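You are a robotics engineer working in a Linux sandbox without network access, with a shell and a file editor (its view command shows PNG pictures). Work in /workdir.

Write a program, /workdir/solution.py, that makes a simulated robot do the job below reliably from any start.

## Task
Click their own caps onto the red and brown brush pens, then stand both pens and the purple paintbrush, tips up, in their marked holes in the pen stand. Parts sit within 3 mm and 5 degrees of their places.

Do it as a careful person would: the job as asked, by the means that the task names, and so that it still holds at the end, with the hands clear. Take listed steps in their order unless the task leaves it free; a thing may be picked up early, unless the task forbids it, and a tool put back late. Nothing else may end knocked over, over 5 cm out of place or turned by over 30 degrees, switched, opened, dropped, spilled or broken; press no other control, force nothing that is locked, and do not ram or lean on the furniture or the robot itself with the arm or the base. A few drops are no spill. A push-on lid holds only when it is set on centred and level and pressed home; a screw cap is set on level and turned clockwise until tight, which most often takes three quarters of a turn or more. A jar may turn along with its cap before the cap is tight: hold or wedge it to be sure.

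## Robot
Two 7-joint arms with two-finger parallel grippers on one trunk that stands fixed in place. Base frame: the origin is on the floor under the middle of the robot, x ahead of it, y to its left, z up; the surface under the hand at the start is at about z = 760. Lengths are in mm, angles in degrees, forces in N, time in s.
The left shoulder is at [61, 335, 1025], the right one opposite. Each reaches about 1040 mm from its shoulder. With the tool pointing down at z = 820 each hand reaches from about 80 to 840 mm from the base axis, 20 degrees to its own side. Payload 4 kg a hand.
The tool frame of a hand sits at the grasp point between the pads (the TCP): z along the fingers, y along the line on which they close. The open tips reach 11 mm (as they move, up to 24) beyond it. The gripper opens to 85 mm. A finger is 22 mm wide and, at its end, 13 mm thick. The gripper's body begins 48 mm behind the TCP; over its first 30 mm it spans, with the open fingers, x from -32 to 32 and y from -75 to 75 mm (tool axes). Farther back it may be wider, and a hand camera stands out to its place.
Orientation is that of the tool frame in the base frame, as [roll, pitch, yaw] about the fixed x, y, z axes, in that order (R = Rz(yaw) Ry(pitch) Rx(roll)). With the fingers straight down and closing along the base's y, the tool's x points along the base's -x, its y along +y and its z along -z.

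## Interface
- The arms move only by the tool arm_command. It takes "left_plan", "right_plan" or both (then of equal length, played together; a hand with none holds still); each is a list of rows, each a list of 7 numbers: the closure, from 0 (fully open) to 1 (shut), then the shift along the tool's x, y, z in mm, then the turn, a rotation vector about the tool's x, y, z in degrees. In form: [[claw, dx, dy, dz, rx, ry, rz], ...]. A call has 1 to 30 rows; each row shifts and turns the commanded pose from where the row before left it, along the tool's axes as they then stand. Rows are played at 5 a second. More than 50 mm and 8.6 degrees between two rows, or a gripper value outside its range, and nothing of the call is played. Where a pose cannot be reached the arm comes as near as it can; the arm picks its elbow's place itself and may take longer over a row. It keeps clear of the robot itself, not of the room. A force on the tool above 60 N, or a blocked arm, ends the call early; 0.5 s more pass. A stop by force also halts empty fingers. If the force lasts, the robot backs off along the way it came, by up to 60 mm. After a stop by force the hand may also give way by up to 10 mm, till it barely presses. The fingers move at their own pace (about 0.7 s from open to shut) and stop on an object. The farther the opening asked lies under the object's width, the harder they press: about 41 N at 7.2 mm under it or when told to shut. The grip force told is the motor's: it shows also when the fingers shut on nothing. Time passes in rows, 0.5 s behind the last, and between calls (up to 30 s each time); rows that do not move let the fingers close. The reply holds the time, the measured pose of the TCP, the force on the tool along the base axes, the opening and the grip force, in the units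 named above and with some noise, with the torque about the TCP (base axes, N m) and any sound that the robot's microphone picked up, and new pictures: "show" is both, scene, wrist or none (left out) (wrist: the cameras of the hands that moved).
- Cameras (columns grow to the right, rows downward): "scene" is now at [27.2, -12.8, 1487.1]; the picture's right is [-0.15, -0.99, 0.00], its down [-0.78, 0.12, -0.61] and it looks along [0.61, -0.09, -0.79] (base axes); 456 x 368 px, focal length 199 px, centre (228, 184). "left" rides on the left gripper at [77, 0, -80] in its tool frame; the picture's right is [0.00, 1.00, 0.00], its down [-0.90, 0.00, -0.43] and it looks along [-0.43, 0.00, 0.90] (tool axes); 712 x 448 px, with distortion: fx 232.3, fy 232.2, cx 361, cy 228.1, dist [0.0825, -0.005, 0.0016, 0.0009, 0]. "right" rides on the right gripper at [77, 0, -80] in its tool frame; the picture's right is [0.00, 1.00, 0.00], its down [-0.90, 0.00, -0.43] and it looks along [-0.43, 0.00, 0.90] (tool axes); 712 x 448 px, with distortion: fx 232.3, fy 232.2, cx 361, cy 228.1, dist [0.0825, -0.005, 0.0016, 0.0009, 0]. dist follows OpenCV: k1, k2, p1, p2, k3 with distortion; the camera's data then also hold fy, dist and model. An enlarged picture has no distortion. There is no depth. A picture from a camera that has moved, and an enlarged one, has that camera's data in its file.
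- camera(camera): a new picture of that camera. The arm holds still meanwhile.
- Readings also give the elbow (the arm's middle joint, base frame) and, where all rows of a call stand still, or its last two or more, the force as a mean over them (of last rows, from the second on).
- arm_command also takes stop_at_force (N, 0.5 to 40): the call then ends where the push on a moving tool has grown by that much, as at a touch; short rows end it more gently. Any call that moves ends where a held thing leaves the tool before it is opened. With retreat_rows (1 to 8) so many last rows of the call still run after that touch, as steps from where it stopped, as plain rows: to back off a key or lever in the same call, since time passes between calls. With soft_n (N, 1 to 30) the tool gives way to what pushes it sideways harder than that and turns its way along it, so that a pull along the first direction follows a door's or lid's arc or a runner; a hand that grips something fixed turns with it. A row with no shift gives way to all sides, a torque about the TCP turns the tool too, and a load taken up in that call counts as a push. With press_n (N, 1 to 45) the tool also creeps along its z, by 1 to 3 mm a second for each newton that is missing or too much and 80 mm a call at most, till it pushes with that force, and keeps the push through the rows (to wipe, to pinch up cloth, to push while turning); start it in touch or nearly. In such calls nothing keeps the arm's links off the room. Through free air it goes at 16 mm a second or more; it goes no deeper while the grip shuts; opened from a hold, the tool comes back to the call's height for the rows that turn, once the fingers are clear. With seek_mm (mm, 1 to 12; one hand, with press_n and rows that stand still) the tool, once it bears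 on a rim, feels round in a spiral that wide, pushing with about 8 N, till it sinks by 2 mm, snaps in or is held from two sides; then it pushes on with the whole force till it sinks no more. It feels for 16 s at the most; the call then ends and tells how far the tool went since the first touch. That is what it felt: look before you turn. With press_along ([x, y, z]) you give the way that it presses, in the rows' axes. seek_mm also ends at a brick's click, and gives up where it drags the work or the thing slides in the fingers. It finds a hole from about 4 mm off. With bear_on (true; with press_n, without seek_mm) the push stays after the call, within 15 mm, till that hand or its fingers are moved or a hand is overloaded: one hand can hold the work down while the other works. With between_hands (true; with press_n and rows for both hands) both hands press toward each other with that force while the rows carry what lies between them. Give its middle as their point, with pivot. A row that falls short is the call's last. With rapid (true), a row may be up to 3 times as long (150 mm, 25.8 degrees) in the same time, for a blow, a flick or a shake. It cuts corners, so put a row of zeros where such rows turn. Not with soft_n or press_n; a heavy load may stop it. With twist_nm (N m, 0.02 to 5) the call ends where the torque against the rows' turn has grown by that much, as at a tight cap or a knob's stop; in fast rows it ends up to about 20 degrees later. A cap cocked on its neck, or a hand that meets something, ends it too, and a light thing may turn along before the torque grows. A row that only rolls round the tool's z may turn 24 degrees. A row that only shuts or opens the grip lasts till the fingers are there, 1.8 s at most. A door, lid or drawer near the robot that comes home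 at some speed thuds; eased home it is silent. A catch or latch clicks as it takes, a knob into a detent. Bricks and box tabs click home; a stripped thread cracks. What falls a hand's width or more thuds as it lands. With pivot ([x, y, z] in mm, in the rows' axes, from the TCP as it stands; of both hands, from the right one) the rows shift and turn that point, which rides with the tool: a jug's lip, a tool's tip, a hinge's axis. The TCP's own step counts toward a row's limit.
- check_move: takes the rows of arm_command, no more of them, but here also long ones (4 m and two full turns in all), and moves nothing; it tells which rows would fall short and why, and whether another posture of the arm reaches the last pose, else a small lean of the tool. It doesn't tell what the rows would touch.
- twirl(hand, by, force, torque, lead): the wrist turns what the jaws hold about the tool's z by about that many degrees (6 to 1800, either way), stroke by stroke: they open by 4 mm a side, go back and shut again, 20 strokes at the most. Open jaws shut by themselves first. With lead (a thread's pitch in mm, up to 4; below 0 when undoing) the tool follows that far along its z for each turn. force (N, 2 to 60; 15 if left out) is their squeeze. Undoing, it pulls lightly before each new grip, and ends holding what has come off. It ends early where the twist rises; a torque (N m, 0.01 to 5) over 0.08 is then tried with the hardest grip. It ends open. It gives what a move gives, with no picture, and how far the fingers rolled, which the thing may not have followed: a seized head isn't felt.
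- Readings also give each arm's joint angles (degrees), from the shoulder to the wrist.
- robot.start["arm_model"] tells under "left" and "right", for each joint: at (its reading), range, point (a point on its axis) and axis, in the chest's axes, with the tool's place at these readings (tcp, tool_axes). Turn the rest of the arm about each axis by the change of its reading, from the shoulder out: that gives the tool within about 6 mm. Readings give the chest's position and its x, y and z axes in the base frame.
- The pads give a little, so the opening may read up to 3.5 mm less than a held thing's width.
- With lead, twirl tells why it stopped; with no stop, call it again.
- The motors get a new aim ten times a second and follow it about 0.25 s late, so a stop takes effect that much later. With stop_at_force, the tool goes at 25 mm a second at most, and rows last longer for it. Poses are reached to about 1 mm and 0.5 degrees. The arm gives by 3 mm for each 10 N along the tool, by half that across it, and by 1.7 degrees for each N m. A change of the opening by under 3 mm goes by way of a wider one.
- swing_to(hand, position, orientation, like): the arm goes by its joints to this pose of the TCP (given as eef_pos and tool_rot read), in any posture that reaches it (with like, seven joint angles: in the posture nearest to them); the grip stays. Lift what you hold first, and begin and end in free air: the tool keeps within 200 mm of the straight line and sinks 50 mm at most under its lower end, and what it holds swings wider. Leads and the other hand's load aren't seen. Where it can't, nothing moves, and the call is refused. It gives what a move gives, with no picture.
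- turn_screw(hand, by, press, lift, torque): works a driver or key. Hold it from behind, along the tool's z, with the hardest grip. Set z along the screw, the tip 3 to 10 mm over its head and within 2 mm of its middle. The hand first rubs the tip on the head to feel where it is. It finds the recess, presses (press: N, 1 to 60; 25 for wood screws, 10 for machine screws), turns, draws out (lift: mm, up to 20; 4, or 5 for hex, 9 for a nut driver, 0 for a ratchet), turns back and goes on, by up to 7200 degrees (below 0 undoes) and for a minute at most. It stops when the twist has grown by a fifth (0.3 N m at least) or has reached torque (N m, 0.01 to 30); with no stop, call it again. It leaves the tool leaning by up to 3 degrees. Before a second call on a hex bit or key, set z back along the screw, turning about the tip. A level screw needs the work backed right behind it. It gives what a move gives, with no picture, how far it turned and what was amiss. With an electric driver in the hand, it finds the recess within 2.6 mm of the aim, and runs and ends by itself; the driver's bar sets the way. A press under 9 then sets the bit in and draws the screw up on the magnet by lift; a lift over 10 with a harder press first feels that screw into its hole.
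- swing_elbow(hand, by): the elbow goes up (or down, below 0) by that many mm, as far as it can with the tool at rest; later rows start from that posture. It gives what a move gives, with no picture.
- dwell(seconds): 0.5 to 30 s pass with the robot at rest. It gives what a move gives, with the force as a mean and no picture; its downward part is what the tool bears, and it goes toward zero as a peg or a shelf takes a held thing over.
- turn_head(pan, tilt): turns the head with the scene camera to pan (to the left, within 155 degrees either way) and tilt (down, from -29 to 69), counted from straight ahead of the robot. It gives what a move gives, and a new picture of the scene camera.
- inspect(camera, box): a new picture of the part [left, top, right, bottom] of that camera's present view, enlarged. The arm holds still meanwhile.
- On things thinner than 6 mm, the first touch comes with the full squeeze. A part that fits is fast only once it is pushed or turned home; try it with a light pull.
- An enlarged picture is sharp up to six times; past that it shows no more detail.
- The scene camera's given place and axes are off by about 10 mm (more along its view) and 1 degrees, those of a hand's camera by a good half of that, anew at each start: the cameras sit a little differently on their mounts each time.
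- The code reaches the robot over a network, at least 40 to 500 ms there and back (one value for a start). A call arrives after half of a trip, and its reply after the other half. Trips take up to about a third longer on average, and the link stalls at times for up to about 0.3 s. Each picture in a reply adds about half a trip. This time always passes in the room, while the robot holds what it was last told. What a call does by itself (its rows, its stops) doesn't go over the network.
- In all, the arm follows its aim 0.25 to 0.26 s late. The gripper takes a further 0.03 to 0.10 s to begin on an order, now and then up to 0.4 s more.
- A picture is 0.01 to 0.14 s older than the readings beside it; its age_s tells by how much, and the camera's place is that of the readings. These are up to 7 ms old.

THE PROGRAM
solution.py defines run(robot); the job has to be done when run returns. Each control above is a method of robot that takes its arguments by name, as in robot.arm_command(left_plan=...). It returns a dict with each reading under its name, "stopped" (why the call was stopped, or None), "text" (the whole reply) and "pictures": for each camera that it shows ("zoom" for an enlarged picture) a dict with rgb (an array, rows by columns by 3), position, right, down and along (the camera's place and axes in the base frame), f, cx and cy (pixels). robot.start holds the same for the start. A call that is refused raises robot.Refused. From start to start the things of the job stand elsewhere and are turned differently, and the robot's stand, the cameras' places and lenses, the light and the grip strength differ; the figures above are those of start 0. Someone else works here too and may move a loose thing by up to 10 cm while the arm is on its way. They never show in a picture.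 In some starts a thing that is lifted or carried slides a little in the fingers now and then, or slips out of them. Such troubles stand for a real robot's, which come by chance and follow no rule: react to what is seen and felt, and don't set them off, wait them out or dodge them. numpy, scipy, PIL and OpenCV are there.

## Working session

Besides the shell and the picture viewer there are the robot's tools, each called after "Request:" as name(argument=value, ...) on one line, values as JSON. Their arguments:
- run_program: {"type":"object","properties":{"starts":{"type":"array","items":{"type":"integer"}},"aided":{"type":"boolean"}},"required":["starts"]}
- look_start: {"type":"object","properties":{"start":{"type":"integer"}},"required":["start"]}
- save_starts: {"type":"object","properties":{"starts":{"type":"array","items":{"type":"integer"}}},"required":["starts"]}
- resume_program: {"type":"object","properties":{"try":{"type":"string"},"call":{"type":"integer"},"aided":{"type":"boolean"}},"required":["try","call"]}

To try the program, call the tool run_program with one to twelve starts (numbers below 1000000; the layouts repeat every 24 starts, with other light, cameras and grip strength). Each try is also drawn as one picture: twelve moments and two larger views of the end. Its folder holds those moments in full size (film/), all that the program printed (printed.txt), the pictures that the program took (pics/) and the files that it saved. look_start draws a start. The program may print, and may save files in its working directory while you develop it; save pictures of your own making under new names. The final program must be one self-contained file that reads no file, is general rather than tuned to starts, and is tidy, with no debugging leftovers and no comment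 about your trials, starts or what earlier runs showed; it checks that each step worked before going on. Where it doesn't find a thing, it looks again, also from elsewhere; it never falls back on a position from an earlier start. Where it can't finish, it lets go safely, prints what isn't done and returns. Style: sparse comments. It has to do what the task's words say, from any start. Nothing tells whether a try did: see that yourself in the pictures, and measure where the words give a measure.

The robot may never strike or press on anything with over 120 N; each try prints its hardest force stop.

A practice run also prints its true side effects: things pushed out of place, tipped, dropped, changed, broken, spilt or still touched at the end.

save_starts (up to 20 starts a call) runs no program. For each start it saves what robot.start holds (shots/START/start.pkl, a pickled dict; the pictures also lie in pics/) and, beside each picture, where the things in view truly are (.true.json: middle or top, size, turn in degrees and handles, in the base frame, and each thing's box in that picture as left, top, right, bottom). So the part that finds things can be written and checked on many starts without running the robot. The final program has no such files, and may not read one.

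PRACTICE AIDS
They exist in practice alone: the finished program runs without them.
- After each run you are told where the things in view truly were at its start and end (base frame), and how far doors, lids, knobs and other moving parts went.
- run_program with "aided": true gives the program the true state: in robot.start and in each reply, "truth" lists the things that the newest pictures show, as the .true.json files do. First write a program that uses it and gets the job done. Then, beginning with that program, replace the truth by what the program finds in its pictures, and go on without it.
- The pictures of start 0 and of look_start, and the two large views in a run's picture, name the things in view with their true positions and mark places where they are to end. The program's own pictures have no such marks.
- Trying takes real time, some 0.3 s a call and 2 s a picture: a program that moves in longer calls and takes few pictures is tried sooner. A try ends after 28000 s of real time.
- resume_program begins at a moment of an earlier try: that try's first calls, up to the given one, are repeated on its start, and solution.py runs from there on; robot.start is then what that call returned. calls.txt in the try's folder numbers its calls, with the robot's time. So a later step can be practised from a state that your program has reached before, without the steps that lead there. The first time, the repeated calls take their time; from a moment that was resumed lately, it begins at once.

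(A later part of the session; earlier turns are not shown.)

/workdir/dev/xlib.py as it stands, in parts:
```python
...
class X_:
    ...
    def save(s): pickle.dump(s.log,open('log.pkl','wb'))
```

```bash
cd /workdir && cmp solution.py final_candidate_1.py && echo same && wc -l solution.py && python3 -m py_compile solution.py && echo compiles && grep -nE "open\(|imwrite|imread|pickle|np\.load|np\.save|truth|import " solution.py
```

```text
same
1442 solution.py
compiles
5:import contextlib
6:import dataclasses
7:import functools
8:import itertools
10:import cv2
11:import numpy as np
12:from scipy import ndimage
13:from scipy.optimize import least_squares
14:from scipy.spatial.transform import Rotation
```

Request:
run_program(starts=[2412,4813,7214,9615,12016,24017,48018,72019,96020,120021,240022,480023], aided=false)

```text
start 2412: the program ran to its end; ended at 996 s after 465 calls; force stops 0; side effects: none; picture: runs/022_start2412/film.png
truly, at the start (base frame, mm): red brush pen middle [511.0, 137.0, 765.0], turned -156.0 degrees; brown brush pen middle [512.0, 84.0, 765.0], turned -153.0 degrees; round paintbrush middle [544.0, -73.0, 770.0], turned -67.0 degrees; red pen cap middle [696.0, 64.0, 766.0], turned 17.0 degrees; brown pen cap middle [677.0, 54.0, 767.0], turned 25.0 degrees; pen stand middle [400.0, -290.0, 781.0], turned -90.0 degrees; black brush pen middle [587.0, 349.0, 766.0], turned -94.0 degrees; stained paper towel middle [613.0, 198.0, 764.0]; sketchbook cover middle [607.0, -193.0, 764.0], turned to -0.0 degrees (shut 180.0, open 0.0); blue brush pen middle [581.0, 379.0, 766.0], turned -94.0 degrees; mixing dish middle [540.0, -415.0, 765.0], turned -86.0 degrees; black pen cap middle [637.0, 347.0, 767.0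], turned -94.0 degrees; green brush pen middle [587.0, 407.0, 766.0], turned -91.0 degrees; rinse jar middle [675.0, -385.0, 807.0], turned -90.0 degrees; blue pen cap middle [631.0, 378.0, 767.0], turned -94.0 degrees; yellow brush pen middle [581.0, 439.0, 766.0], turned -92.0 degrees
truly, at the end (base frame, mm): red brush pen middle [401.0, -247.0, 835.0], turned 95.0 degrees; brown brush pen middle [401.0, -290.0, 835.0], turned 101.0 degrees; round paintbrush middle [401.0, -332.0, 863.0], turned 105.0 degrees; red pen cap middle [401.0, -246.0, 886.0], turned 77.0 degrees; brown pen cap middle [400.0, -289.0, 886.0], turned 135.0 degrees; pen stand middle [400.0, -290.0, 781.0], turned -90.0 degrees; sponge middle [550.0, -560.0, 776.0]; mixing dish middle [540.0, -415.0, 765.0], turned -86.0 degrees; yellow brush pen middle [581.0, 439.0, 766.0], turned -92.0 degrees; watercolour block middle [565.0, 585.0, 765.0], turned -93.0 degrees; green brush pen middle [587.0, 407.0, 766.0], turned -91.0 degrees; blue brush pen middle [581.0, 379.0, 766.0], turned -94.0 degrees; black brush pen middle [587.0, 349.0, 766.0], turned -94.0 degrees; masking tape middle [560.0, -680.0, 769.0], turned -90.0 degrees; yellow pen cap middle [631.0, 439.0, 767.0], turned -92.0 degrees; green pen cap middle [637.0, 408.0, 767.0], turned -91.0 degrees
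truly, parts that move: sketchbook cover turns from 180 (shut) to 0 (open) degrees: -0 at the start, -0 to -0 on the way, -0 at the end; supply box lid turns from 0 (shut) to 125 (open) degrees: -0 at the start, -0 to -0 on the way, -0 at the end; paint box lid turns from 0 (shut) to 180 (open) degrees: 180 at the start, 180 to 180 on the way, 180 at the end
The pens are capped; all three stand in their holes.

start 4813: the program ran to its end; ended at 887 s after 479 calls; force stops 0; side effects: none; picture: runs/022_start4813/film.png
truly, at the start (base frame, mm): red brush pen middle [511.0, 87.0, 765.0], turned -156.0 degrees; brown brush pen middle [511.0, 34.0, 765.0], turned -153.0 degrees; round paintbrush middle [544.0, -123.0, 770.0], turned -67.0 degrees; red pen cap middle [696.0, 14.0, 766.0], turned 17.0 degrees; brown pen cap middle [677.0, 4.0, 767.0], turned 25.0 degrees; pen stand middle [400.0, -340.0, 781.0], turned -90.0 degrees; sketchbook cover middle [607.0, -243.0, 764.0], turned to -0.0 degrees (shut 180.0, open 0.0); mixing dish middle [540.0, -465.0, 765.0], turned -86.0 degrees; stained paper towel middle [613.0, 148.0, 764.0]; rinse jar middle [675.0, -435.0, 807.0], turned -90.0 degrees; sketchbook middle [595.0, -32.0, 764.0], turned -87.0 degrees; black brush pen middle [587.0, 299.0, 766.0], turned -94.0 degrees; green paint cake middle [746.0, -274.0, 769.0], turned -88.0 degrees; emerald paint cake middle [746.0, -252.0, 769.0], turned -91.0 degrees; ochre paint cake middle [746.0, -296.0, 769.0], turned -90.0 degrees; ochre ink pencil middle [703.0, -127.0, 764.0], turned 3.0 degrees
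truly, at the end (base frame, mm): red brush pen middle [400.0, -298.0, 835.0], turned 96.0 degrees; brown brush pen middle [400.0, -340.0, 835.0], turned 113.0 degrees; round paintbrush middle [400.0, -382.0, 863.0], turned 116.0 degrees; red pen cap middle [401.0, -297.0, 886.0], turned 46.0 degrees; brown pen cap middle [401.0, -339.0, 886.0], turned 45.0 degrees; pen stand middle [400.0, -340.0, 781.0], turned -90.0 degrees; mixing dish middle [540.0, -465.0, 765.0], turned -86.0 degrees; watercolour block middle [565.0, 535.0, 765.0], turned -93.0 degrees; sponge middle [550.0, -610.0, 776.0]; yellow brush pen middle [581.0, 389.0, 766.0], turned -92.0 degrees; green brush pen middle [587.0, 357.0, 766.0], turned -91.0 degrees; blue brush pen middle [581.0, 329.0, 766.0], turned -94.0 degrees; black brush pen middle [587.0, 299.0, 766.0], turned -94.0 degrees; yellow pen cap middle [631.0, 389.0, 767.0], turned -92.0 degrees; rinse jar middle [675.0, -435.0, 807.0], turned -90.0 degrees; green pen cap middle [637.0, 358.0, 767.0], turned -91.0 degrees
truly, parts that move: sketchbook cover turns from 180 (shut) to 0 (open) degrees: -0 at the start, -0 to -0 on the way, -0 at the end; supply box lid turns from 0 (shut) to 125 (open) degrees: -0 at the start, -0 to -0 on the way, -0 at the end; paint box lid turns from 0 (shut) to 180 (open) degrees: 180 at the start, 180 to 180 on the way, 180 at the end
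The pens are capped; all three stand in their holes.

start 7214: the program ran to its end; ended at 930 s after 493 calls; force stops 0; side effects: none; picture: runs/022_start7214/film.png
truly, at the start (base frame, mm): red brush pen middle [511.0, 287.0, 765.0], turned -156.0 degrees; brown brush pen middle [512.0, 234.0, 765.0], turned -153.0 degrees; round paintbrush middle [544.0, 77.0, 770.0], turned -67.0 degrees; red pen cap middle [696.0, 214.0, 766.0], turned 17.0 degrees; brown pen cap middle [677.0, 204.0, 767.0], turned 25.0 degrees; pen stand middle [400.0, -140.0, 781.0], turned -90.0 degrees; stained paper towel middle [613.0, 348.0, 764.0]; black brush pen middle [587.0, 499.0, 766.0], turned -94.0 degrees; blue brush pen middle [581.0, 529.0, 766.0], turned -94.0 degrees; black pen cap middle [637.0, 497.0, 767.0], turned -94.0 degrees; green brush pen middle [587.0, 557.0, 766.0], turned -91.0 degrees; blue pen cap middle [631.0, 528.0, 767.0], turned -94.0 degrees; sketchbook cover middle [607.0, -43.0, 764.0], turned to -0.0 degrees (shut 180.0, open 0.0); yellow brush pen middle [581.0, 589.0, 766.0], turned -92.0 degrees; set square middle [763.0, 357.0, 785.0], turned -87.0 degrees; green pen cap middle [637.0, 558.0, 767.0], turned -91.0 degrees
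truly, at the end (base frame, mm): red brush pen middle [400.0, -98.0, 835.0], turned 106.0 degrees; brown brush pen middle [400.0, -139.0, 835.0], turned 105.0 degrees; round paintbrush middle [399.0, -182.0, 863.0], turned 101.0 degrees; red pen cap middle [401.0, -97.0, 886.0], turned 44.0 degrees; brown pen cap middle [401.0, -139.0, 886.0], turned 40.0 degrees; sponge middle [550.0, -410.0, 776.0]; masking tape middle [560.0, -530.0, 769.0], turned -90.0 degrees; blue brush pen middle [581.0, 529.0, 766.0], turned -94.0 degrees; black brush pen middle [587.0, 499.0, 766.0], turned -94.0 degrees; green brush pen middle [587.0, 557.0, 766.0], turned -91.0 degrees; yellow brush pen middle [581.0, 589.0, 766.0], turned -92.0 degrees; mixing dish middle [540.0, -265.0, 765.0], turned -86.0 degrees; blue pen cap middle [631.0, 528.0, 767.0], turned -94.0 degrees; black pen cap middle [637.0, 497.0, 767.0], turned -94.0 degrees; stained paper towel middle [613.0, 348.0, 764.0]; green pen cap middle [637.0, 558.0, 767.0], turned -91.0 degrees
truly, parts that move: sketchbook cover turns from 180 (shut) to 0 (open) degrees: -0 at the start, -0 to -0 on the way, -0 at the end; paint box lid turns from 0 (shut) to 180 (open) degrees: 180 at the start, 180 to 180 on the way, 180 at the end; supply box lid turns from 0 (shut) to 125 (open) degrees: -0 at the start, -0 to -0 on the way, -0 at the end
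The pens are capped; all three stand in their holes.

start 9615: the program ran to its end; ended at 968 s after 484 calls; force stops 0; side effects: none; picture: runs/022_start9615/film.png
truly, at the start (base frame, mm): red brush pen middle [511.0, 237.0, 765.0], turned -156.0 degrees; brown brush pen middle [512.0, 184.0, 765.0], turned -153.0 degrees; round paintbrush middle [544.0, 27.0, 770.0], turned -67.0 degrees; red pen cap middle [696.0, 164.0, 766.0], turned 17.0 degrees; brown pen cap middle [677.0, 154.0, 767.0], turned 25.0 degrees; pen stand middle [400.0, -190.0, 781.0], turned -90.0 degrees; stained paper towel middle [613.0, 298.0, 764.0]; sketchbook cover middle [607.0, -93.0, 764.0], turned to -0.0 degrees (shut 180.0, open 0.0); black brush pen middle [587.0, 449.0, 766.0], turned -94.0 degrees; sketchbook middle [595.0, 118.0, 764.0], turned -87.0 degrees; blue brush pen middle [581.0, 479.0, 766.0], turned -94.0 degrees; mixing dish middle [540.0, -315.0, 765.0], turned -86.0 degrees; black pen cap middle [637.0, 447.0, 767.0], turned -94.0 degrees; rinse jar middle [675.0, -285.0, 807.0], turned -90.0 degrees; set square middle [763.0, 307.0, 785.0], turned -87.0 degrees; green brush pen middle [587.0, 507.0, 766.0], turned -91.0 degrees
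truly, at the end (base frame, mm): red brush pen middle [400.0, -147.0, 835.0], turned 111.0 degrees; brown brush pen middle [400.0, -189.0, 835.0], turned 103.0 degrees; round paintbrush middle [400.0, -232.0, 863.0], turned 105.0 degrees; red pen cap middle [400.0, -146.0, 886.0], turned 100.0 degrees; brown pen cap middle [399.0, -189.0, 886.0], turned 135.0 degrees; sponge middle [550.0, -460.0, 776.0]; blue brush pen middle [581.0, 479.0, 766.0], turned -94.0 degrees; masking tape middle [560.0, -580.0, 769.0], turned -90.0 degrees; yellow brush pen middle [581.0, 539.0, 766.0], turned -92.0 degrees; green brush pen middle [587.0, 507.0, 766.0], turned -91.0 degrees; black brush pen middle [587.0, 449.0, 766.0], turned -94.0 degrees; mixing dish middle [540.0, -315.0, 765.0], turned -86.0 degrees; pen stand middle [400.0, -190.0, 781.0], turned -90.0 degrees; blue pen cap middle [631.0, 478.0, 767.0], turned -94.0 degrees; yellow pen cap middle [631.0, 539.0, 767.0], turned -92.0 degrees; green pen cap middle [637.0, 508.0, 767.0], turned -91.0 degrees
truly, parts that move: sketchbook cover turns from 180 (shut) to 0 (open) degrees: -0 at the start, -0 to -0 on the way, -0 at the end; supply box lid turns from 0 (shut) to 125 (open) degrees: -0 at the start, -0 to -0 on the way, -0 at the end; paint box lid turns from 0 (shut) to 180 (open) degrees: 180 at the start, 180 to 180 on the way, 180 at the end; water mister trigger turns from 0 (shut) to 20 (open) degrees: -0 at the start, -0 to -0 on the way, -0 at the end
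The pens are capped; all three stand in their holes.

start 12016: the program ran to its end; ended at 993 s after 471 calls; force stops 0; side effects: none; picture: runs/022_start12016/film.png
truly, at the start (base frame, mm): red brush pen middle [561.0, 137.0, 765.0], turned -156.0 degrees; brown brush pen middle [562.0, 84.0, 765.0], turned -153.0 degrees; round paintbrush middle [594.0, -73.0, 770.0], turned -67.0 degrees; red pen cap middle [746.0, 64.0, 766.0], turned 17.0 degrees; brown pen cap middle [727.0, 54.0, 767.0], turned 25.0 degrees; pen stand middle [450.0, -290.0, 781.0], turned -90.0 degrees; sketchbook cover middle [657.0, -193.0, 764.0], turned to -0.0 degrees (shut 180.0, open 0.0); stained paper towel middle [663.0, 198.0, 764.0]; black brush pen middle [637.0, 349.0, 766.0], turned -94.0 degrees; blue brush pen middle [631.0, 379.0, 766.0], turned -94.0 degrees; sketchbook middle [645.0, 18.0, 764.0], turned -87.0 degrees; mixing dish middle [590.0, -415.0, 765.0], turned -86.0 degrees; green brush pen middle [637.0, 407.0, 766.0], turned -91.0 degrees; black pen cap middle [687.0, 347.0, 767.0], turned -94.0 degrees
truly, at the end (base frame, mm): red brush pen middle [450.0, -248.0, 835.0], turned 120.0 degrees; brown brush pen middle [450.0, -290.0, 835.0], turned 119.0 degrees; round paintbrush middle [450.0, -332.0, 863.0], turned 120.0 degrees; red pen cap middle [451.0, -247.0, 886.0], turned 60.0 degrees; brown pen cap middle [451.0, -289.0, 886.0], turned 62.0 degrees; pen stand middle [450.0, -290.0, 781.0], turned -90.0 degrees; mixing dish middle [590.0, -415.0, 765.0], turned -86.0 degrees; sponge middle [600.0, -560.0, 776.0]; yellow brush pen middle [631.0, 439.0, 766.0], turned -92.0 degrees; watercolour block middle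 [615.0, 585.0, 765.0], turned -93.0 degrees; green brush pen middle [637.0, 407.0, 766.0], turned -91.0 degrees; blue brush pen middle [631.0, 379.0, 766.0], turned -94.0 degrees; black brush pen middle [637.0, 349.0, 766.0], turned -94.0 degrees; masking tape middle [610.0, -680.0, 769.0], turned -90.0 degrees; yellow pen cap middle [681.0, 439.0, 767.0], turned -92.0 degrees
truly, parts that move: sketchbook cover turns from 180 (shut) to 0 (open) degrees: -0 at the start, -0 to -0 on the way, -0 at the end; paint box lid turns from 0 (shut) to 180 (open) degrees: 180 at the start, 180 to 180 on the way, 180 at the end
The pens are capped; all three stand in their holes.

start 24017: the program ran to its end; ended at 913 s after 469 calls; force stops 0; side effects: none; picture: runs/022_start24017/film.png
truly, at the start (base frame, mm): red brush pen middle [511.0, 187.0, 765.0], turned -156.0 degrees; brown brush pen middle [512.0, 134.0, 765.0], turned -153.0 degrees; round paintbrush middle [544.0, -23.0, 770.0], turned -67.0 degrees; red pen cap middle [696.0, 114.0, 766.0], turned 17.0 degrees; brown pen cap middle [677.0, 104.0, 767.0], turned 25.0 degrees; pen stand middle [400.0, -240.0, 781.0], turned -90.0 degrees; stained paper towel middle [613.0, 248.0, 764.0]; sketchbook middle [595.0, 68.0, 764.0], turned -87.0 degrees; black brush pen middle [587.0, 399.0, 766.0], turned -94.0 degrees; sketchbook cover middle [607.0, -143.0, 764.0], turned to -0.0 degrees (shut 180.0, open 0.0); set square middle [763.0, 257.0, 785.0], turned -87.0 degrees; blue brush pen middle [581.0, 429.0, 766.0], turned -94.0 degrees; black pen cap middle [637.0, 397.0, 767.0], turned -94.0 degrees; blue pen cap middle [631.0, 428.0, 767.0], turned -94.0 degrees;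 green brush pen middle [587.0, 457.0, 766.0], turned -91.0 degrees; mixing dish middle [540.0, -365.0, 765.0], turned -86.0 degrees
truly, at the end (base frame, mm): red brush pen middle [400.0, -198.0, 835.0], turned 105.0 degrees; brown brush pen middle [401.0, -240.0, 835.0], turned 102.0 degrees; round paintbrush middle [400.0, -281.0, 863.0], turned 104.0 degrees; red pen cap middle [401.0, -198.0, 886.0], turned 46.0 degrees; brown pen cap middle [402.0, -240.0, 886.0], turned 27.0 degrees; sponge middle [550.0, -510.0, 776.0]; pen stand middle [400.0, -240.0, 781.0], turned -90.0 degrees; yellow brush pen middle [581.0, 489.0, 766.0], turned -92.0 degrees; mixing dish middle [540.0, -365.0, 765.0], turned -86.0 degrees; blue brush pen middle [581.0, 429.0, 766.0], turned -94.0 degrees; green brush pen middle [587.0, 457.0, 766.0], turned -91.0 degrees; black brush pen middle [587.0, 399.0, 766.0], turned -94.0 degrees; masking tape middle [560.0, -630.0, 769.0], turned -90.0 degrees; watercolour block middle [565.0, 635.0, 765.0], turned -93.0 degrees; yellow pen cap middle [631.0, 489.0, 767.0], turned -92.0 degrees; blue pen cap middle [631.0, 428.0, 767.0], turned -94.0 degrees
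truly, parts that move: sketchbook cover turns from 180 (shut) to 0 (open) degrees: -0 at the start, -0 to -0 on the way, -0 at the end; supply box lid turns from 0 (shut) to 125 (open) degrees: -0 at the start, -0 to -0 on the way, -0 at the end; paint box lid turns from 0 (shut) to 180 (open) degrees: 180 at the start, 180 to 180 on the way, 180 at the end
The pens are capped; all three stand in their holes.

start 48018: the program ran to its end; ended at 1089 s after 472 calls; force stops 0; side effects: none; picture: runs/022_start48018/film.png
truly, at the start (base frame, mm): red brush pen middle [511.0, 137.0, 765.0], turned -156.0 degrees; brown brush pen middle [512.0, 84.0, 765.0], turned -153.0 degrees; round paintbrush middle [544.0, -73.0, 770.0], turned -67.0 degrees; red pen cap middle [696.0, 64.0, 766.0], turned 17.0 degrees; brown pen cap middle [677.0, 54.0, 767.0], turned 25.0 degrees; pen stand middle [400.0, -290.0, 781.0], turned -90.0 degrees; sketchbook cover middle [607.0, -193.0, 764.0], turned to -0.0 degrees (shut 180.0, open 0.0); mixing dish middle [540.0, -415.0, 765.0], turned -86.0 degrees; rinse jar middle [675.0, -385.0, 807.0], turned -90.0 degrees; stained paper towel middle [613.0, 198.0, 764.0]; ochre paint cake middle [746.0, -246.0, 769.0], turned -90.0 degrees; green paint cake middle [746.0, -224.0, 769.0], turned -88.0 degrees; sienna paint cake middle [746.0, -268.0, 769.0], turned -89.0 degrees; emerald paint cake middle [746.0, -202.0, 769.0], turned -91.0 degrees; grey paint cake middle [746.0, -290.0, 769.0], turned -92.0 degrees; sketchbook middle [595.0, 18.0, 764.0], turned -87.0 degrees
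truly, at the end (base frame, mm): red brush pen middle [400.0, -248.0, 835.0], turned 106.0 degrees; brown brush pen middle [399.0, -290.0, 835.0], turned 106.0 degrees; round paintbrush middle [399.0, -332.0, 863.0], turned 101.0 degrees; red pen cap middle [401.0, -248.0, 886.0], turned 14.0 degrees; brown pen cap middle [399.0, -289.0, 886.0], turned 141.0 degrees; pen stand middle [400.0, -290.0, 781.0], turned -90.0 degrees; sponge middle [550.0, -560.0, 776.0]; mixing dish middle [540.0, -415.0, 765.0], turned -86.0 degrees; yellow brush pen middle [581.0, 439.0, 766.0], turned -92.0 degrees; watercolour block middle [565.0, 585.0, 765.0], turned -93.0 degrees; green brush pen middle [587.0, 407.0, 766.0], turned -91.0 degrees; blue brush pen middle [581.0, 379.0, 766.0], turned -94.0 degrees; black brush pen middle [587.0, 349.0, 766.0], turned -94.0 degrees; masking tape middle [560.0, -680.0, 769.0], turned -90.0 degrees; yellow pen cap middle [631.0, 439.0, 767.0], turned -92.0 degrees; green pen cap middle [637.0, 408.0, 767.0], turned -91.0 degrees
truly, parts that move: sketchbook cover turns from 180 (shut) to 0 (open) degrees: -0 at the start, -0 to -0 on the way, -0 at the end; supply box lid turns from 0 (shut) to 125 (open) degrees: -0 at the start, -0 to -0 on the way, -0 at the end; paint box lid turns from 0 (shut) to 180 (open) degrees: 180 at the start, 180 to 180 on the way, 180 at the end
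The pens are capped; all three stand in their holes.

start 72019: the program ran to its end; ended at 1035 s after 475 calls; force stops 0; side effects: none; picture: runs/022_start72019/film.png
truly, at the start (base frame, mm): red brush pen middle [511.0, 88.0, 765.0], turned -156.0 degrees; brown brush pen middle [511.0, 34.0, 765.0], turned -153.0 degrees; round paintbrush middle [544.0, -123.0, 770.0], turned -67.0 degrees; red pen cap middle [696.0, 14.0, 766.0], turned 18.0 degrees; brown pen cap middle [677.0, 5.0, 767.0], turned 25.0 degrees; pen stand middle [400.0, -340.0, 781.0], turned -90.0 degrees; sketchbook cover middle [607.0, -243.0, 764.0], turned to -0.0 degrees (shut 180.0, open 0.0); stained paper towel middle [613.0, 148.0, 764.0]; black brush pen middle [586.0, 299.0, 766.0], turned -94.0 degrees; blue brush pen middle [580.0, 329.0, 766.0], turned -94.0 degrees; sketchbook middle [595.0, -31.0, 764.0], turned -87.0 degrees; green brush pen middle [586.0, 357.0, 766.0], turned -91.0 degrees; black pen cap middle [637.0, 297.0, 767.0], turned -94.0 degrees; blue pen cap middle [631.0, 328.0, 767.0], turned -94.0 degrees; yellow brush pen middle [580.0, 389.0, 766.0], turned -92.0 degrees; mixing dish middle [540.0, -465.0, 765.0], turned -86.0 degrees
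truly, at the end (base frame, mm): red brush pen middle [401.0, -298.0, 835.0], turned 107.0 degrees; brown brush pen middle [401.0, -340.0, 835.0], turned 104.0 degrees; round paintbrush middle [399.0, -382.0, 863.0], turned 120.0 degrees; red pen cap middle [401.0, -297.0, 886.0], turned 42.0 degrees; brown pen cap middle [402.0, -339.0, 886.0], turned 48.0 degrees; pen stand middle [400.0, -340.0, 781.0], turned -90.0 degrees; mixing dish middle [540.0, -465.0, 765.0], turned -86.0 degrees; watercolour block middle [565.0, 535.0, 765.0], turned -93.0 degrees; sponge middle [550.0, -610.0, 776.0]; yellow brush pen middle [580.0, 389.0, 766.0], turned -92.0 degrees; green brush pen middle [586.0, 357.0, 766.0], turned -91.0 degrees; blue brush pen middle [580.0, 329.0, 766.0], turned -94.0 degrees; black brush pen middle [586.0, 299.0, 766.0], turned -94.0 degrees; yellow pen cap middle [631.0, 390.0, 767.0], turned -92.0 degrees; rinse jar middle [675.0, -435.0, 807.0], turned -90.0 degrees; green pen cap middle [637.0, 358.0, 767.0], turned -91.0 degrees
truly, parts that move: sketchbook cover turns from 180 (shut) to 0 (open) degrees: -0 at the start, -0 to -0 on the way, -0 at the end; supply box lid turns from 0 (shut) to 125 (open) degrees: -0 at the start, -0 to -0 on the way, -0 at the end; paint box lid turns from 0 (shut) to 180 (open) degrees: 180 at the start, 180 to 180 on the way, 180 at the end
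The pens are capped; all three stand in their holes.

start 96020: the program ran to its end; ended at 909 s after 470 calls; force stops 0; side effects: none; picture: runs/022_start96020/film.png
truly, at the start (base frame, mm): red brush pen middle [511.0, 137.0, 765.0], turned -156.0 degrees; brown brush pen middle [512.0, 84.0, 765.0], turned -153.0 degrees; round paintbrush middle [544.0, -73.0, 770.0], turned -67.0 degrees; red pen cap middle [696.0, 64.0, 766.0], turned 17.0 degrees; brown pen cap middle [677.0, 54.0, 767.0], turned 25.0 degrees; stained paper towel middle [613.0, 198.0, 764.0]; pen stand middle [400.0, -290.0, 781.0], turned -90.0 degrees; sketchbook middle [595.0, 18.0, 764.0], turned -87.0 degrees; sketchbook cover middle [607.0, -193.0, 764.0], turned to -0.0 degrees (shut 180.0, open 0.0); black brush pen middle [587.0, 349.0, 766.0], turned -94.0 degrees; set square middle [763.0, 207.0, 785.0], turned -87.0 degrees; mixing dish middle [540.0, -415.0, 765.0], turned -86.0 degrees; black pen cap middle [637.0, 347.0, 767.0], turned -94.0 degrees; blue brush pen middle [581.0, 379.0, 766.0], turned -94.0 degrees; rinse jar middle [675.0, -385.0, 807.0], turned -90.0 degrees; blue pen cap middle [631.0, 378.0, 767.0], turned -94.0 degrees
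truly, at the end (base frame, mm): red brush pen middle [400.0, -248.0, 835.0], turned 108.0 degrees; brown brush pen middle [400.0, -290.0, 835.0], turned 105.0 degrees; round paintbrush middle [400.0, -332.0, 863.0], turned 103.0 degrees; red pen cap middle [401.0, -248.0, 886.0], turned 40.0 degrees; brown pen cap middle [400.0, -289.0, 886.0], turned 137.0 degrees; pen stand middle [400.0, -290.0, 781.0], turned -90.0 degrees; sponge middle [550.0, -560.0, 776.0]; mixing dish middle [540.0, -415.0, 765.0], turned -86.0 degrees; yellow brush pen middle [581.0, 439.0, 766.0], turned -92.0 degrees; watercolour block middle [565.0, 585.0, 765.0], turned -93.0 degrees; green brush pen middle [587.0, 407.0, 766.0], turned -91.0 degrees; blue brush pen middle [581.0, 379.0, 766.0], turned -94.0 degrees; black brush pen middle [587.0, 349.0, 766.0], turned -94.0 degrees; masking tape middle [560.0, -680.0, 769.0], turned -90.0 degrees; yellow pen cap middle [631.0, 439.0, 767.0], turned -92.0 degrees; green pen cap middle [637.0, 408.0, 767.0], turned -91.0 degrees
truly, parts that move: sketchbook cover turns from 180 (shut) to 0 (open) degrees: -0 at the start, -0 to -0 on the way, -0 at the end; supply box lid turns from 0 (shut) to 125 (open) degrees: -0 at the start, -0 to -0 on the way, -0 at the end; paint box lid turns from 0 (shut) to 180 (open) degrees: 180 at the start, 180 to 180 on the way, 180 at the end
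The pens are capped; all three stand in their holes.

start 120021: the program ran to its end; ended at 979 s after 500 calls; force stops 0; side effects: none; picture: runs/022_start120021/film.png
truly, at the start (base frame, mm): red brush pen middle [511.0, 87.0, 765.0], turned -156.0 degrees; brown brush pen middle [511.0, 34.0, 765.0], turned -153.0 degrees; round paintbrush middle [544.0, -123.0, 770.0], turned -67.0 degrees; red pen cap middle [696.0, 14.0, 766.0], turned 17.0 degrees; brown pen cap middle [677.0, 4.0, 767.0], turned 25.0 degrees; pen stand middle [400.0, -340.0, 781.0], turned -90.0 degrees; sketchbook cover middle [607.0, -243.0, 764.0], turned to -0.0 degrees (shut 180.0, open 0.0); stained paper towel middle [613.0, 148.0, 764.0]; sketchbook middle [595.0, -32.0, 764.0], turned -87.0 degrees; ochre ink pencil middle [703.0, -127.0, 764.0], turned 3.0 degrees; rinse jar middle [675.0, -435.0, 807.0], turned -90.0 degrees; mixing dish middle [540.0, -465.0, 765.0], turned -86.0 degrees; sky paint cake middle [746.0, -230.0, 769.0], turned -89.0 degrees; emerald paint cake middle [746.0, -252.0, 769.0], turned -91.0 degrees; green paint cake middle [746.0, -274.0, 769.0], turned -88.0 degrees; ochre paint cake middle [746.0, -296.0, 769.0], turned -90.0 degrees
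truly, at the end (base frame, mm): red brush pen middle [401.0, -298.0, 835.0], turned 105.0 degrees; brown brush pen middle [400.0, -339.0, 835.0], turned 105.0 degrees; round paintbrush middle [399.0, -382.0, 863.0], turned 118.0 degrees; red pen cap middle [401.0, -297.0, 886.0], turned 50.0 degrees; brown pen cap middle [401.0, -339.0, 886.0], turned 16.0 degrees; pen stand middle [400.0, -340.0, 781.0], turned -90.0 degrees; mixing dish middle [540.0, -465.0, 765.0], turned -86.0 degrees; watercolour block middle [565.0, 535.0, 765.0], turned -93.0 degrees; sponge middle [550.0, -610.0, 776.0]; yellow brush pen middle [581.0, 389.0, 766.0], turned -92.0 degrees; green brush pen middle [587.0, 357.0, 766.0], turned -91.0 degrees; blue brush pen middle [581.0, 329.0, 766.0], turned -94.0 degrees; black brush pen middle [587.0, 299.0, 766.0], turned -94.0 degrees; yellow pen cap middle [631.0, 389.0, 767.0], turned -92.0 degrees; rinse jar middle [675.0, -435.0, 807.0], turned -90.0 degrees; green pen cap middle [637.0, 358.0, 767.0], turned -91.0 degrees
truly, parts that move: sketchbook cover turns from 180 (shut) to 0 (open) degrees: -0 at the start, -0 to -0 on the way, -0 at the end; supply box lid turns from 0 (shut) to 125 (open) degrees: -0 at the start, -0 to -0 on the way, -0 at the end; paint box lid turns from 0 (shut) to 180 (open) degrees: 180 at the start, 180 to 180 on the way, 180 at the end
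Setback: the brown cap isn't where it was
The pens are capped; all three stand in their holes.

start 240022: the program ran to its end; ended at 1042 s after 477 calls; force stops 0; side effects: none; picture: runs/022_start240022/film.png
truly, at the start (base frame, mm): red brush pen middle [511.0, 88.0, 765.0], turned -156.0 degrees; brown brush pen middle [511.0, 34.0, 765.0], turned -153.0 degrees; round paintbrush middle [544.0, -123.0, 770.0], turned -67.0 degrees; red pen cap middle [696.0, 14.0, 766.0], turned 18.0 degrees; brown pen cap middle [677.0, 5.0, 767.0], turned 25.0 degrees; stained paper towel middle [613.0, 148.0, 764.0]; black brush pen middle [586.0, 299.0, 766.0], turned -94.0 degrees; blue brush pen middle [580.0, 329.0, 766.0], turned -94.0 degrees; black pen cap middle [637.0, 297.0, 767.0], turned -94.0 degrees; set square middle [763.0, 158.0, 785.0], turned -87.0 degrees; sketchbook middle [595.0, -31.0, 764.0], turned -87.0 degrees; blue pen cap middle [631.0, 328.0, 767.0], turned -94.0 degrees; green brush pen middle [586.0, 357.0, 766.0], turned -91.0 degrees; green pen cap middle [637.0, 358.0, 767.0], turned -91.0 degrees; pen stand middle [400.0, -340.0, 781.0], turned -90.0 degrees; yellow brush pen middle [580.0, 389.0, 766.0], turned -92.0 degrees
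truly, at the end (base frame, mm): red brush pen middle [399.0, -298.0, 835.0], turned 113.0 degrees; brown brush pen middle [401.0, -339.0, 835.0], turned 105.0 degrees; round paintbrush middle [400.0, -381.0, 863.0], turned 119.0 degrees; red pen cap middle [400.0, -297.0, 886.0], turned 39.0 degrees; brown pen cap middle [401.0, -339.0, 886.0], turned 36.0 degrees; pen stand middle [400.0, -340.0, 781.0], turned -90.0 degrees; mixing dish middle [540.0, -465.0, 765.0], turned -86.0 degrees; watercolour block middle [565.0, 535.0, 765.0], turned -93.0 degrees; sponge middle [550.0, -610.0, 776.0]; yellow brush pen middle [580.0, 389.0, 766.0], turned -92.0 degrees; green brush pen middle [586.0, 357.0, 766.0], turned -91.0 degrees; blue brush pen middle [580.0, 329.0, 766.0], turned -94.0 degrees; black brush pen middle [586.0, 299.0, 766.0], turned -94.0 degrees; yellow pen cap middle [631.0, 390.0, 767.0], turned -92.0 degrees; rinse jar middle [675.0, -435.0, 807.0], turned -90.0 degrees; green pen cap middle [637.0, 358.0, 767.0], turned -91.0 degrees
truly, parts that move: sketchbook cover turns from 180 (shut) to 0 (open) degrees: -0 at the start, -0 to -0 on the way, -0 at the end; supply box lid turns from 0 (shut) to 125 (open) degrees: -0 at the start, -0 to -0 on the way, -0 at the end; paint box lid turns from 0 (shut) to 180 (open) degrees: 180 at the start, 180 to 180 on the way, 180 at the end
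The pens are capped; all three stand in their holes.

start 480023: the program ran to its end; ended at 945 s after 493 calls; force stops 0; side effects: none; picture: runs/022_start480023/film.png
truly, at the start (base frame, mm): red brush pen middle [511.0, 87.0, 765.0], turned -156.0 degrees; brown brush pen middle [511.0, 34.0, 765.0], turned -153.0 degrees; round paintbrush middle [544.0, -123.0, 770.0], turned -67.0 degrees; red pen cap middle [696.0, 14.0, 766.0], turned 17.0 degrees; brown pen cap middle [677.0, 4.0, 767.0], turned 25.0 degrees; pen stand middle [400.0, -340.0, 781.0], turned -90.0 degrees; sketchbook cover middle [607.0, -243.0, 764.0], turned to -0.0 degrees (shut 180.0, open 0.0); mixing dish middle [540.0, -465.0, 765.0], turned -86.0 degrees; stained paper towel middle [613.0, 148.0, 764.0]; rinse jar middle [675.0, -435.0, 807.0], turned -90.0 degrees; black brush pen middle [587.0, 299.0, 766.0], turned -94.0 degrees; blue brush pen middle [581.0, 329.0, 766.0], turned -94.0 degrees; green brush pen middle [587.0, 357.0, 766.0], turned -91.0 degrees; black pen cap middle [637.0, 297.0, 767.0], turned -94.0 degrees; sketchbook middle [595.0, -32.0, 764.0], turned -87.0 degrees; green paint cake middle [746.0, -274.0, 769.0], turned -88.0 degrees
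truly, at the end (base frame, mm): red brush pen middle [401.0, -297.0, 835.0], turned 104.0 degrees; brown brush pen middle [400.0, -340.0, 835.0], turned 104.0 degrees; round paintbrush middle [400.0, -381.0, 863.0], turned 115.0 degrees; red pen cap middle [402.0, -296.0, 886.0], turned 44.0 degrees; brown pen cap middle [399.0, -339.0, 886.0], turned 135.0 degrees; pen stand middle [400.0, -339.0, 781.0], turned -90.0 degrees; mixing dish middle [540.0, -465.0, 765.0], turned -86.0 degrees; watercolour block middle [565.0, 535.0, 765.0], turned -93.0 degrees; sponge middle [550.0, -610.0, 776.0]; yellow brush pen middle [581.0, 389.0, 766.0], turned -92.0 degrees; green brush pen middle [587.0, 357.0, 766.0], turned -91.0 degrees; blue brush pen middle [581.0, 329.0, 766.0], turned -94.0 degrees; black brush pen middle [587.0, 299.0, 766.0], turned -94.0 degrees; yellow pen cap middle [631.0, 389.0, 767.0], turned -92.0 degrees; rinse jar middle [675.0, -435.0, 807.0], turned -90.0 degrees; green pen cap middle [637.0, 358.0, 767.0], turned -91.0 degrees
truly, parts that move: sketchbook cover turns from 180 (shut) to 0 (open) degrees: -0 at the start, -0 to -0 on the way, -0 at the end; supply box lid turns from 0 (shut) to 125 (open) degrees: -0 at the start, -0 to -0 on the way, -0 at the end; paint box lid turns from 0 (shut) to 180 (open) degrees: 180 at the start, 180 to 180 on the way, 180 at the end
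The pens are capped; all three stand in their holes.
```

View /workdir/runs/022_start120021/film.png

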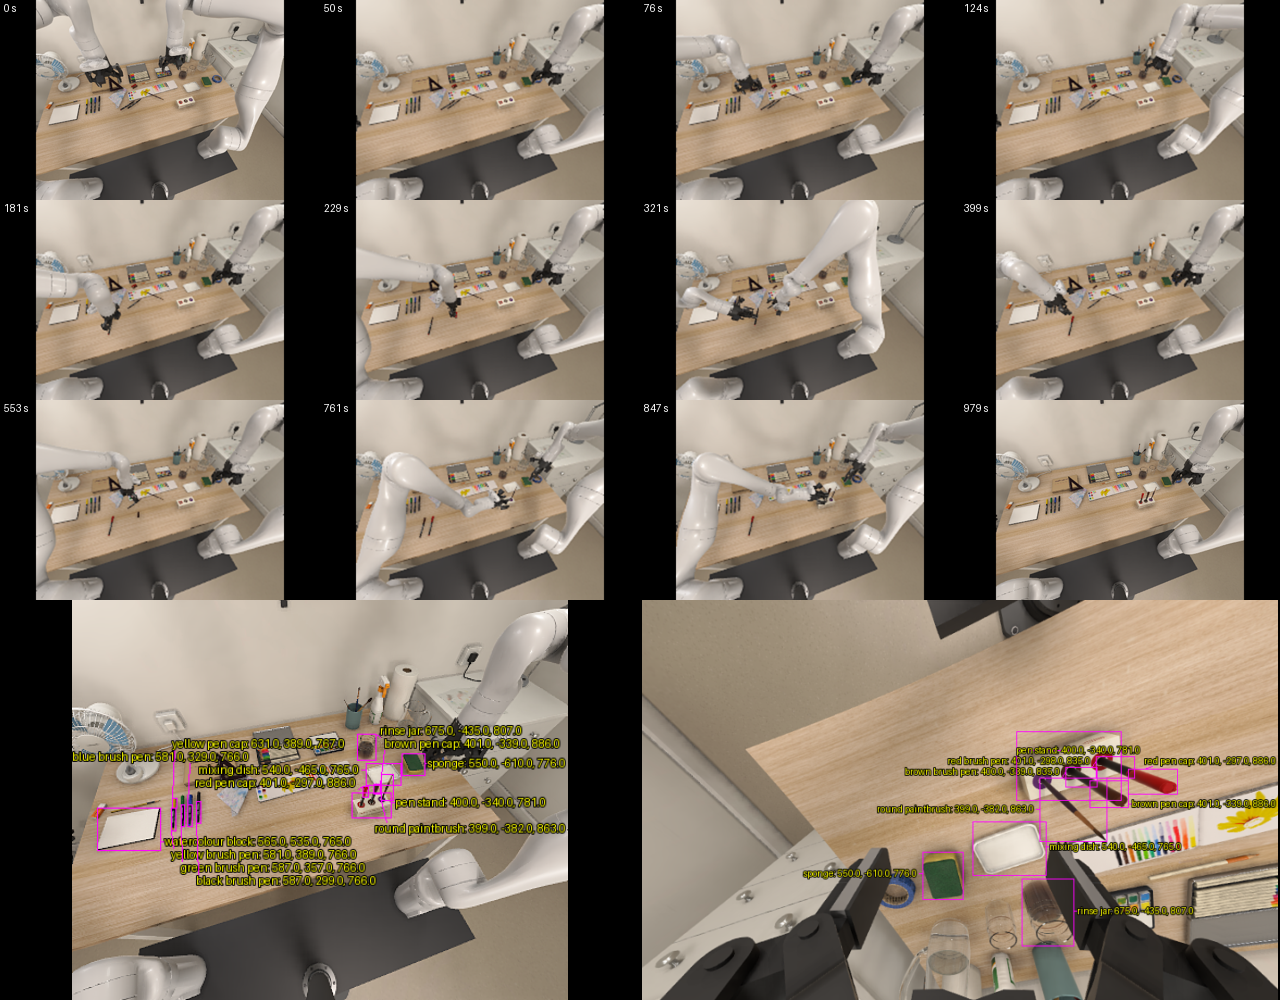

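```bash
cd /workdir && ls runs/022_start120021 runs/022_start120021/film; ls runs/022_start120021/pics | wc -l; cat runs/022_start120021/printed.txt; grep -n "isn't where it was" solution.py; sed -n 1,5p runs/022_start120021/calls.txt | cut -c1-220
```

```text
runs/022_start120021:
calls.txt
film
film.png
pics
printed.txt
solution.py

runs/022_start120021/film:
00_0s.png
01_50s.png
02_76s.png
03_124s.png
04_181s.png
05_229s.png
06_321s.png
07_399s.png
08_553s.png
09_761s.png
10_847s.png
11_979s.png
192
Setback: the brown cap isn't where it was
The pens are capped; all three stand in their holes.
993:                raise Trouble(f"the {cap} isn't where it was")
1027:            raise Trouble(f"the {rod} isn't where it was")
1 2.6 s swing_to
2 4.7 s swing_to
3 7.1 s swing_to
4 8.8 s swing_to
5 10.7 s swing_to
```

```bash
cd /workdir && sed -n 960,1040p solution.py; awk '$2>385 && $2<560' runs/022_start120021/calls.txt | cut -c1-80 | tr '\n' ';'; echo; ls runs/022_start120021/pics | grep png | tr '\n' ' '
```

```text
        self.filled.discard(colour)
        self.note_stand()

    def free_spot(self, rod, near, margin):
        """Where the rod's middle can lie on bare desk, along the joining axis and as near to that place as can be."""
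        view = self.look_down((400, near[1]), 280, self.rig.hands)
        pitch = 2
        grid = ground((400, near[1]), 300, pitch, self.level)
        things, seen = clutter(view, grid)
        itself = rod.at(np.clip((grid - rod.base) @ rod.along, 0, rod.length))
        things &= np.linalg.norm(grid - itself, axis=-1) > 16
        taken = ndimage.binary_opening(things, np.ones((2, 2))) | ~seen
        for ball in self.rig.obstacles:
            taken |= np.linalg.norm(grid[..., :2] - ball[:2], axis=-1) < 60
        room = ndimage.distance_transform_edt(~taken) * pitch
        room = np.min([ndimage.shift(room, s * JOIN_AXIS[1::-1] / pitch, order=0)
                       for s in np.linspace(-rod.length / 2, rod.length / 2, 7)], 0)
        cost = np.linalg.norm((grid[..., :2] - near) * [2, 1], axis=-1) + 12 * np.maximum(margin - room, 0)
        cost[room < 28] = np.inf
        if not np.isfinite(cost.min()):
            raise Trouble("no bare place on the desk")
        return grid.reshape(-1, 3)[cost.argmin()]

    def facing(self, cap):
        """The cap with `along` toward its mouth, which shows as a dark end."""
        self.make_room(self.right)
        ends = []
        for end in (cap, cap.reversed()):
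            self.right.look_from(end.at(end.length), 170, [unit(end.along + rise * Z) for rise in (1.0, 1.3)],
                                 aims=SIDE_AIMS, headroom=40)
            view = self.right.picture(box_points(end.middle - 32, end.middle + 32))
            end = trace(end, [view], 4)
            if end.match < 0.4:
                raise Trouble(f"the {cap} isn't where it was")
            ends.append((hollowness(view, end), end))
        return max(ends, key=lambda entry: entry[0])[1]

    # picking up and putting down

    def choose(self, grips, view):
        """The best of these grips by room for the fingers and ease of reach, or None."""
        for grip in grips:
            things, seen = clutter(view, grip.footprint())
            grip.crowding = things.sum() + 0.1 * (~seen).sum()
            grip.cost += grip.crowding / 8 + (grip.pitch / 25) ** 2 + abs(grip.offset) / 5
        best = None
        for grip in sorted(grips, key=lambda grip: grip.cost):
            if best and grip.cost > best.cost:
                break
            p, R = grip.pose(self.level)
            cost, q = grip.hand.posture(p, R)
            grip.cost += cost + grip.hand.posture(p + 60 * Z, R)[0]
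            if np.isfinite(grip.cost) and grip.hand.clearance(q, grip.opening, others=False)[0] > 3:
                best = min(best or grip, grip, key=lambda grip: grip.cost)
        return best

    def pick(self, grip, spot):
        hand, rod = grip.hand, grip.rod
        hand.spot = spot
        self.make_room(hand)
        p, R = grip.pose(self.level)
        q = hand.posture(p + 60 * Z, R)[1]
        hand.open_to(85 if q is not None and hand.clearance(q, 85)[0] > 10 else grip.opening)
        hand.travel(p + 60 * Z, R)
        view = hand.picture(np.vstack([box_points(end - 14, end + 14) for end in (rod.base, rod.at(rod.length))]))
        grip.rod = rod = trace(rod, [view], 4, play=20)
        if rod.match < 0.3:
            raise Trouble(f"the {rod} isn't where it was")
        self.last_seen[str(rod)] = rod
        hand.open_to(grip.opening)
        p, R = grip.pose(self.level)
        hand.swing(p + 16 * Z, R)
        hand.move(p - 5 * Z, speed=10, stop_at_force=3)
        raised = hand.p[2] - p[2]
        if raised < 13:
            hand.move(hand.p + (0.5 + finger_reach(grip.width) - finger_reach(grip.opening)) * Z, rest=1)
            hand.open_to(0)
            if -3.5 < hand.gap - grip.width < 3.5:
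                hand.note(rod.but(base=rod.base + (raised if raised > 4 else 0) * Z))
                if not grip.endwise:
                    hand.load.base[1] = hand.load.along[1] = 0
196 386.4 s arm_command;197 388.1 s swing_to;198 390.0 s swing_to;199 390.3 s camera;200 394.7 s swing_to;201 394.9 s inspect;202 399.0 s swing_to;203 401.6 s swing_to;204 401.9 s camera;205 404.5 s swing_to;206 406.5 s swing_to;207 406.6 s camera;208 410.4 s swing_to;209 410.6 s inspect;210 414.3 s swing_to;211 415.9 s swing_to;212 416.1 s camera;213 418.7 s swing_to;214 421.0 s swing_to;215 421.2 s inspect;216 422.8 s arm_command;217 423.9 s swing_to;218 426.7 s arm_command;219 427.8 s arm_command;220 429.5 s arm_command;221 431.0 s arm_command;222 434.6 s swing_to;223 438.1 s swing_to;224 439.2 s swing_to;225 441.8 s arm_command;226 443.3 s arm_command;227 444.6 s arm_command;228 447.0 s swing_to;229 449.3 s swing_to;230 451.7 s swing_to;231 453.4 s swing_to;232 455.1 s arm_command;233 457.1 s swing_to;234 459.4 s swing_to;235 461.6 s swing_to;236 463.8 s swing_to;237 464.0 s inspect;238 469.6 s swing_to;239 469.8 s inspect;240 472.4 s swing_to;241 472.6 s inspect;242 475.4 s swing_to;243 478.3 s swing_to;244 481.2 s swing_to;245 483.9 s swing_to;246 485.7 s arm_command;247 487.5 s swing_to;248 489.7 s swing_to;249 491.8 s swing_to;250 493.7 s swing_to;251 493.9 s inspect;252 497.8 s swing_to;253 499.6 s swing_to;254 499.7 s camera;255 502.2 s swing_to;256 504.1 s swing_to;257 504.3 s inspect;258 506.6 s swing_to;259 506.8 s camera;260 509.3 s swing_to;261 511.4 s swing_to;262 513.5 s swing_to;263 515.4 s swing_to;264 518.3 s swing_to;265 521.4 s swing_to;266 524.5 s swing_to;267 527.1 s swing_to;268 527.3 s inspect;269 530.1 s swing_to;270 530.3 s inspect;271 533.2 s swing_to;272 536.1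 s swing_to;273 539.0 s swing_to;274 541.7 s swing_to;275 544.3 s swing_to;276 547.2 s swing_to;277 550.1 s swing_to;278 552.4 s swing_to;279 552.7 s inspect;280 554.6 s arm_command;281 555.7 s swing_to;282 558.4 s arm_command;283 559.5 s arm_command;
000_left.png 000_right.png 000_scene.png 007_right.png 010_right.png 013_right.png 016_right.png 018_right.png 021_right.png 023_right.png 033_left.png 035_left.png 039_left.png 041_left.png 044_left.png 046_left.png 049_left.png 060_right.png 062_right.png 066_right.png 072_right.png 081_left.png 084_zoom.png 087_left.png 091_zoom.png 108_zoom.png 110_left.png 112_left.png 115_zoom.png 118_left.png 123_zoom.png 147_zoom.png 149_zoom.png 152_zoom.png 163_zoom.png 180_zoom.png 194_zoom.png 195_zoom.png 197_zoom.png 198_zoom.png 234_left.png 236_zoom.png 240_left.png 243_left.png 245_zoom.png 248_left.png 252_zoom.png 275_zoom.png 278_zoom.png 280_zoom.png 290_zoom.png 294_left.png 297_zoom.png 299_left.png 309_zoom.png 311_zoom.png 321_zoom.png 336_zoom.png 351_zoom.png 352_zoom.png 354_zoom.png 355_zoom.png 358_zoom.png 359_zoom.png 392_left.png 394_zoom.png 400_left.png 405_zoom.png 414_right.png 424_zoom.png 426_zoom.png 429_zoom.png 431_zoom.png 440_zoom.png 442_zoom.png 453_zoom.png 455_left.png 457_zoom.png 467_right.png 478_zoom.png 480_zoom.png 483_zoom.png 485_zoom.png 494_zoom.png 496_zoom.png 504_zoom.png 506_left.png 508_zoom.png 518_right.png 528_zoom.png 530_zoom.png 539_zoom.png 541_zoom.png 546_right.png 548_zoom.png 550_zoom.png 
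```

```bash
cd /workdir && python3 -c "
from PIL import Image, ImageDraw
names=['275_zoom','278_zoom','280_zoom','290_zoom','294_left','297_zoom','299_left','309_zoom','311_zoom','321_zoom']
W,H=400,300
s=Image.new('RGB',(W*4,H*3))
for i,n in enumerate(names):
    im=Image.open(f'runs/022_start120021/pics/{n}.png').convert('RGB'); im.thumbnail((W,H))
    ImageDraw.Draw(im).text((4,4),n,fill=(0,255,255))
    s.paste(im,(i%4*W,i//4*H))
s.save('/tmp/setback_120021.png')
"; grep -n "facing(" solution.py; sed -n '/def cap_pen/,/def /p' solution.py | head -60
```

```text
983:    def facing(self, cap):
1136:                return self.facing(cap)
    def cap_pen(self, colour):
        left, right = self.left, self.right
        grip, spot = self.ready(Rod("pen", colour), range(46, 64, 3), 58)
        cap = self.ready_cap(colour)
        self.bench = flat(cap.middle) + (self.level + 55) * Z
        self.pick(grip, spot)
        self.stand_by(230)
        self.pick(Grip(right, cap, 13), cap.middle)
        self.stand_by(120)
        right.travel(*self.joining_pose(right, self.bench + 50 * JOIN_AXIS, 46))
        self.stand_by(0)
        self.press(*self.line_up())
        left.load = left.load.but(kind="capped pen")
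        self.capped.add(colour)
        right.open_to(45)
        right.move(right.p - 25 * right.R[:, 0] - 60 * right.R[:, 2])
        self.lay(left)

    def joining_pose(self, hand, point, station):
```

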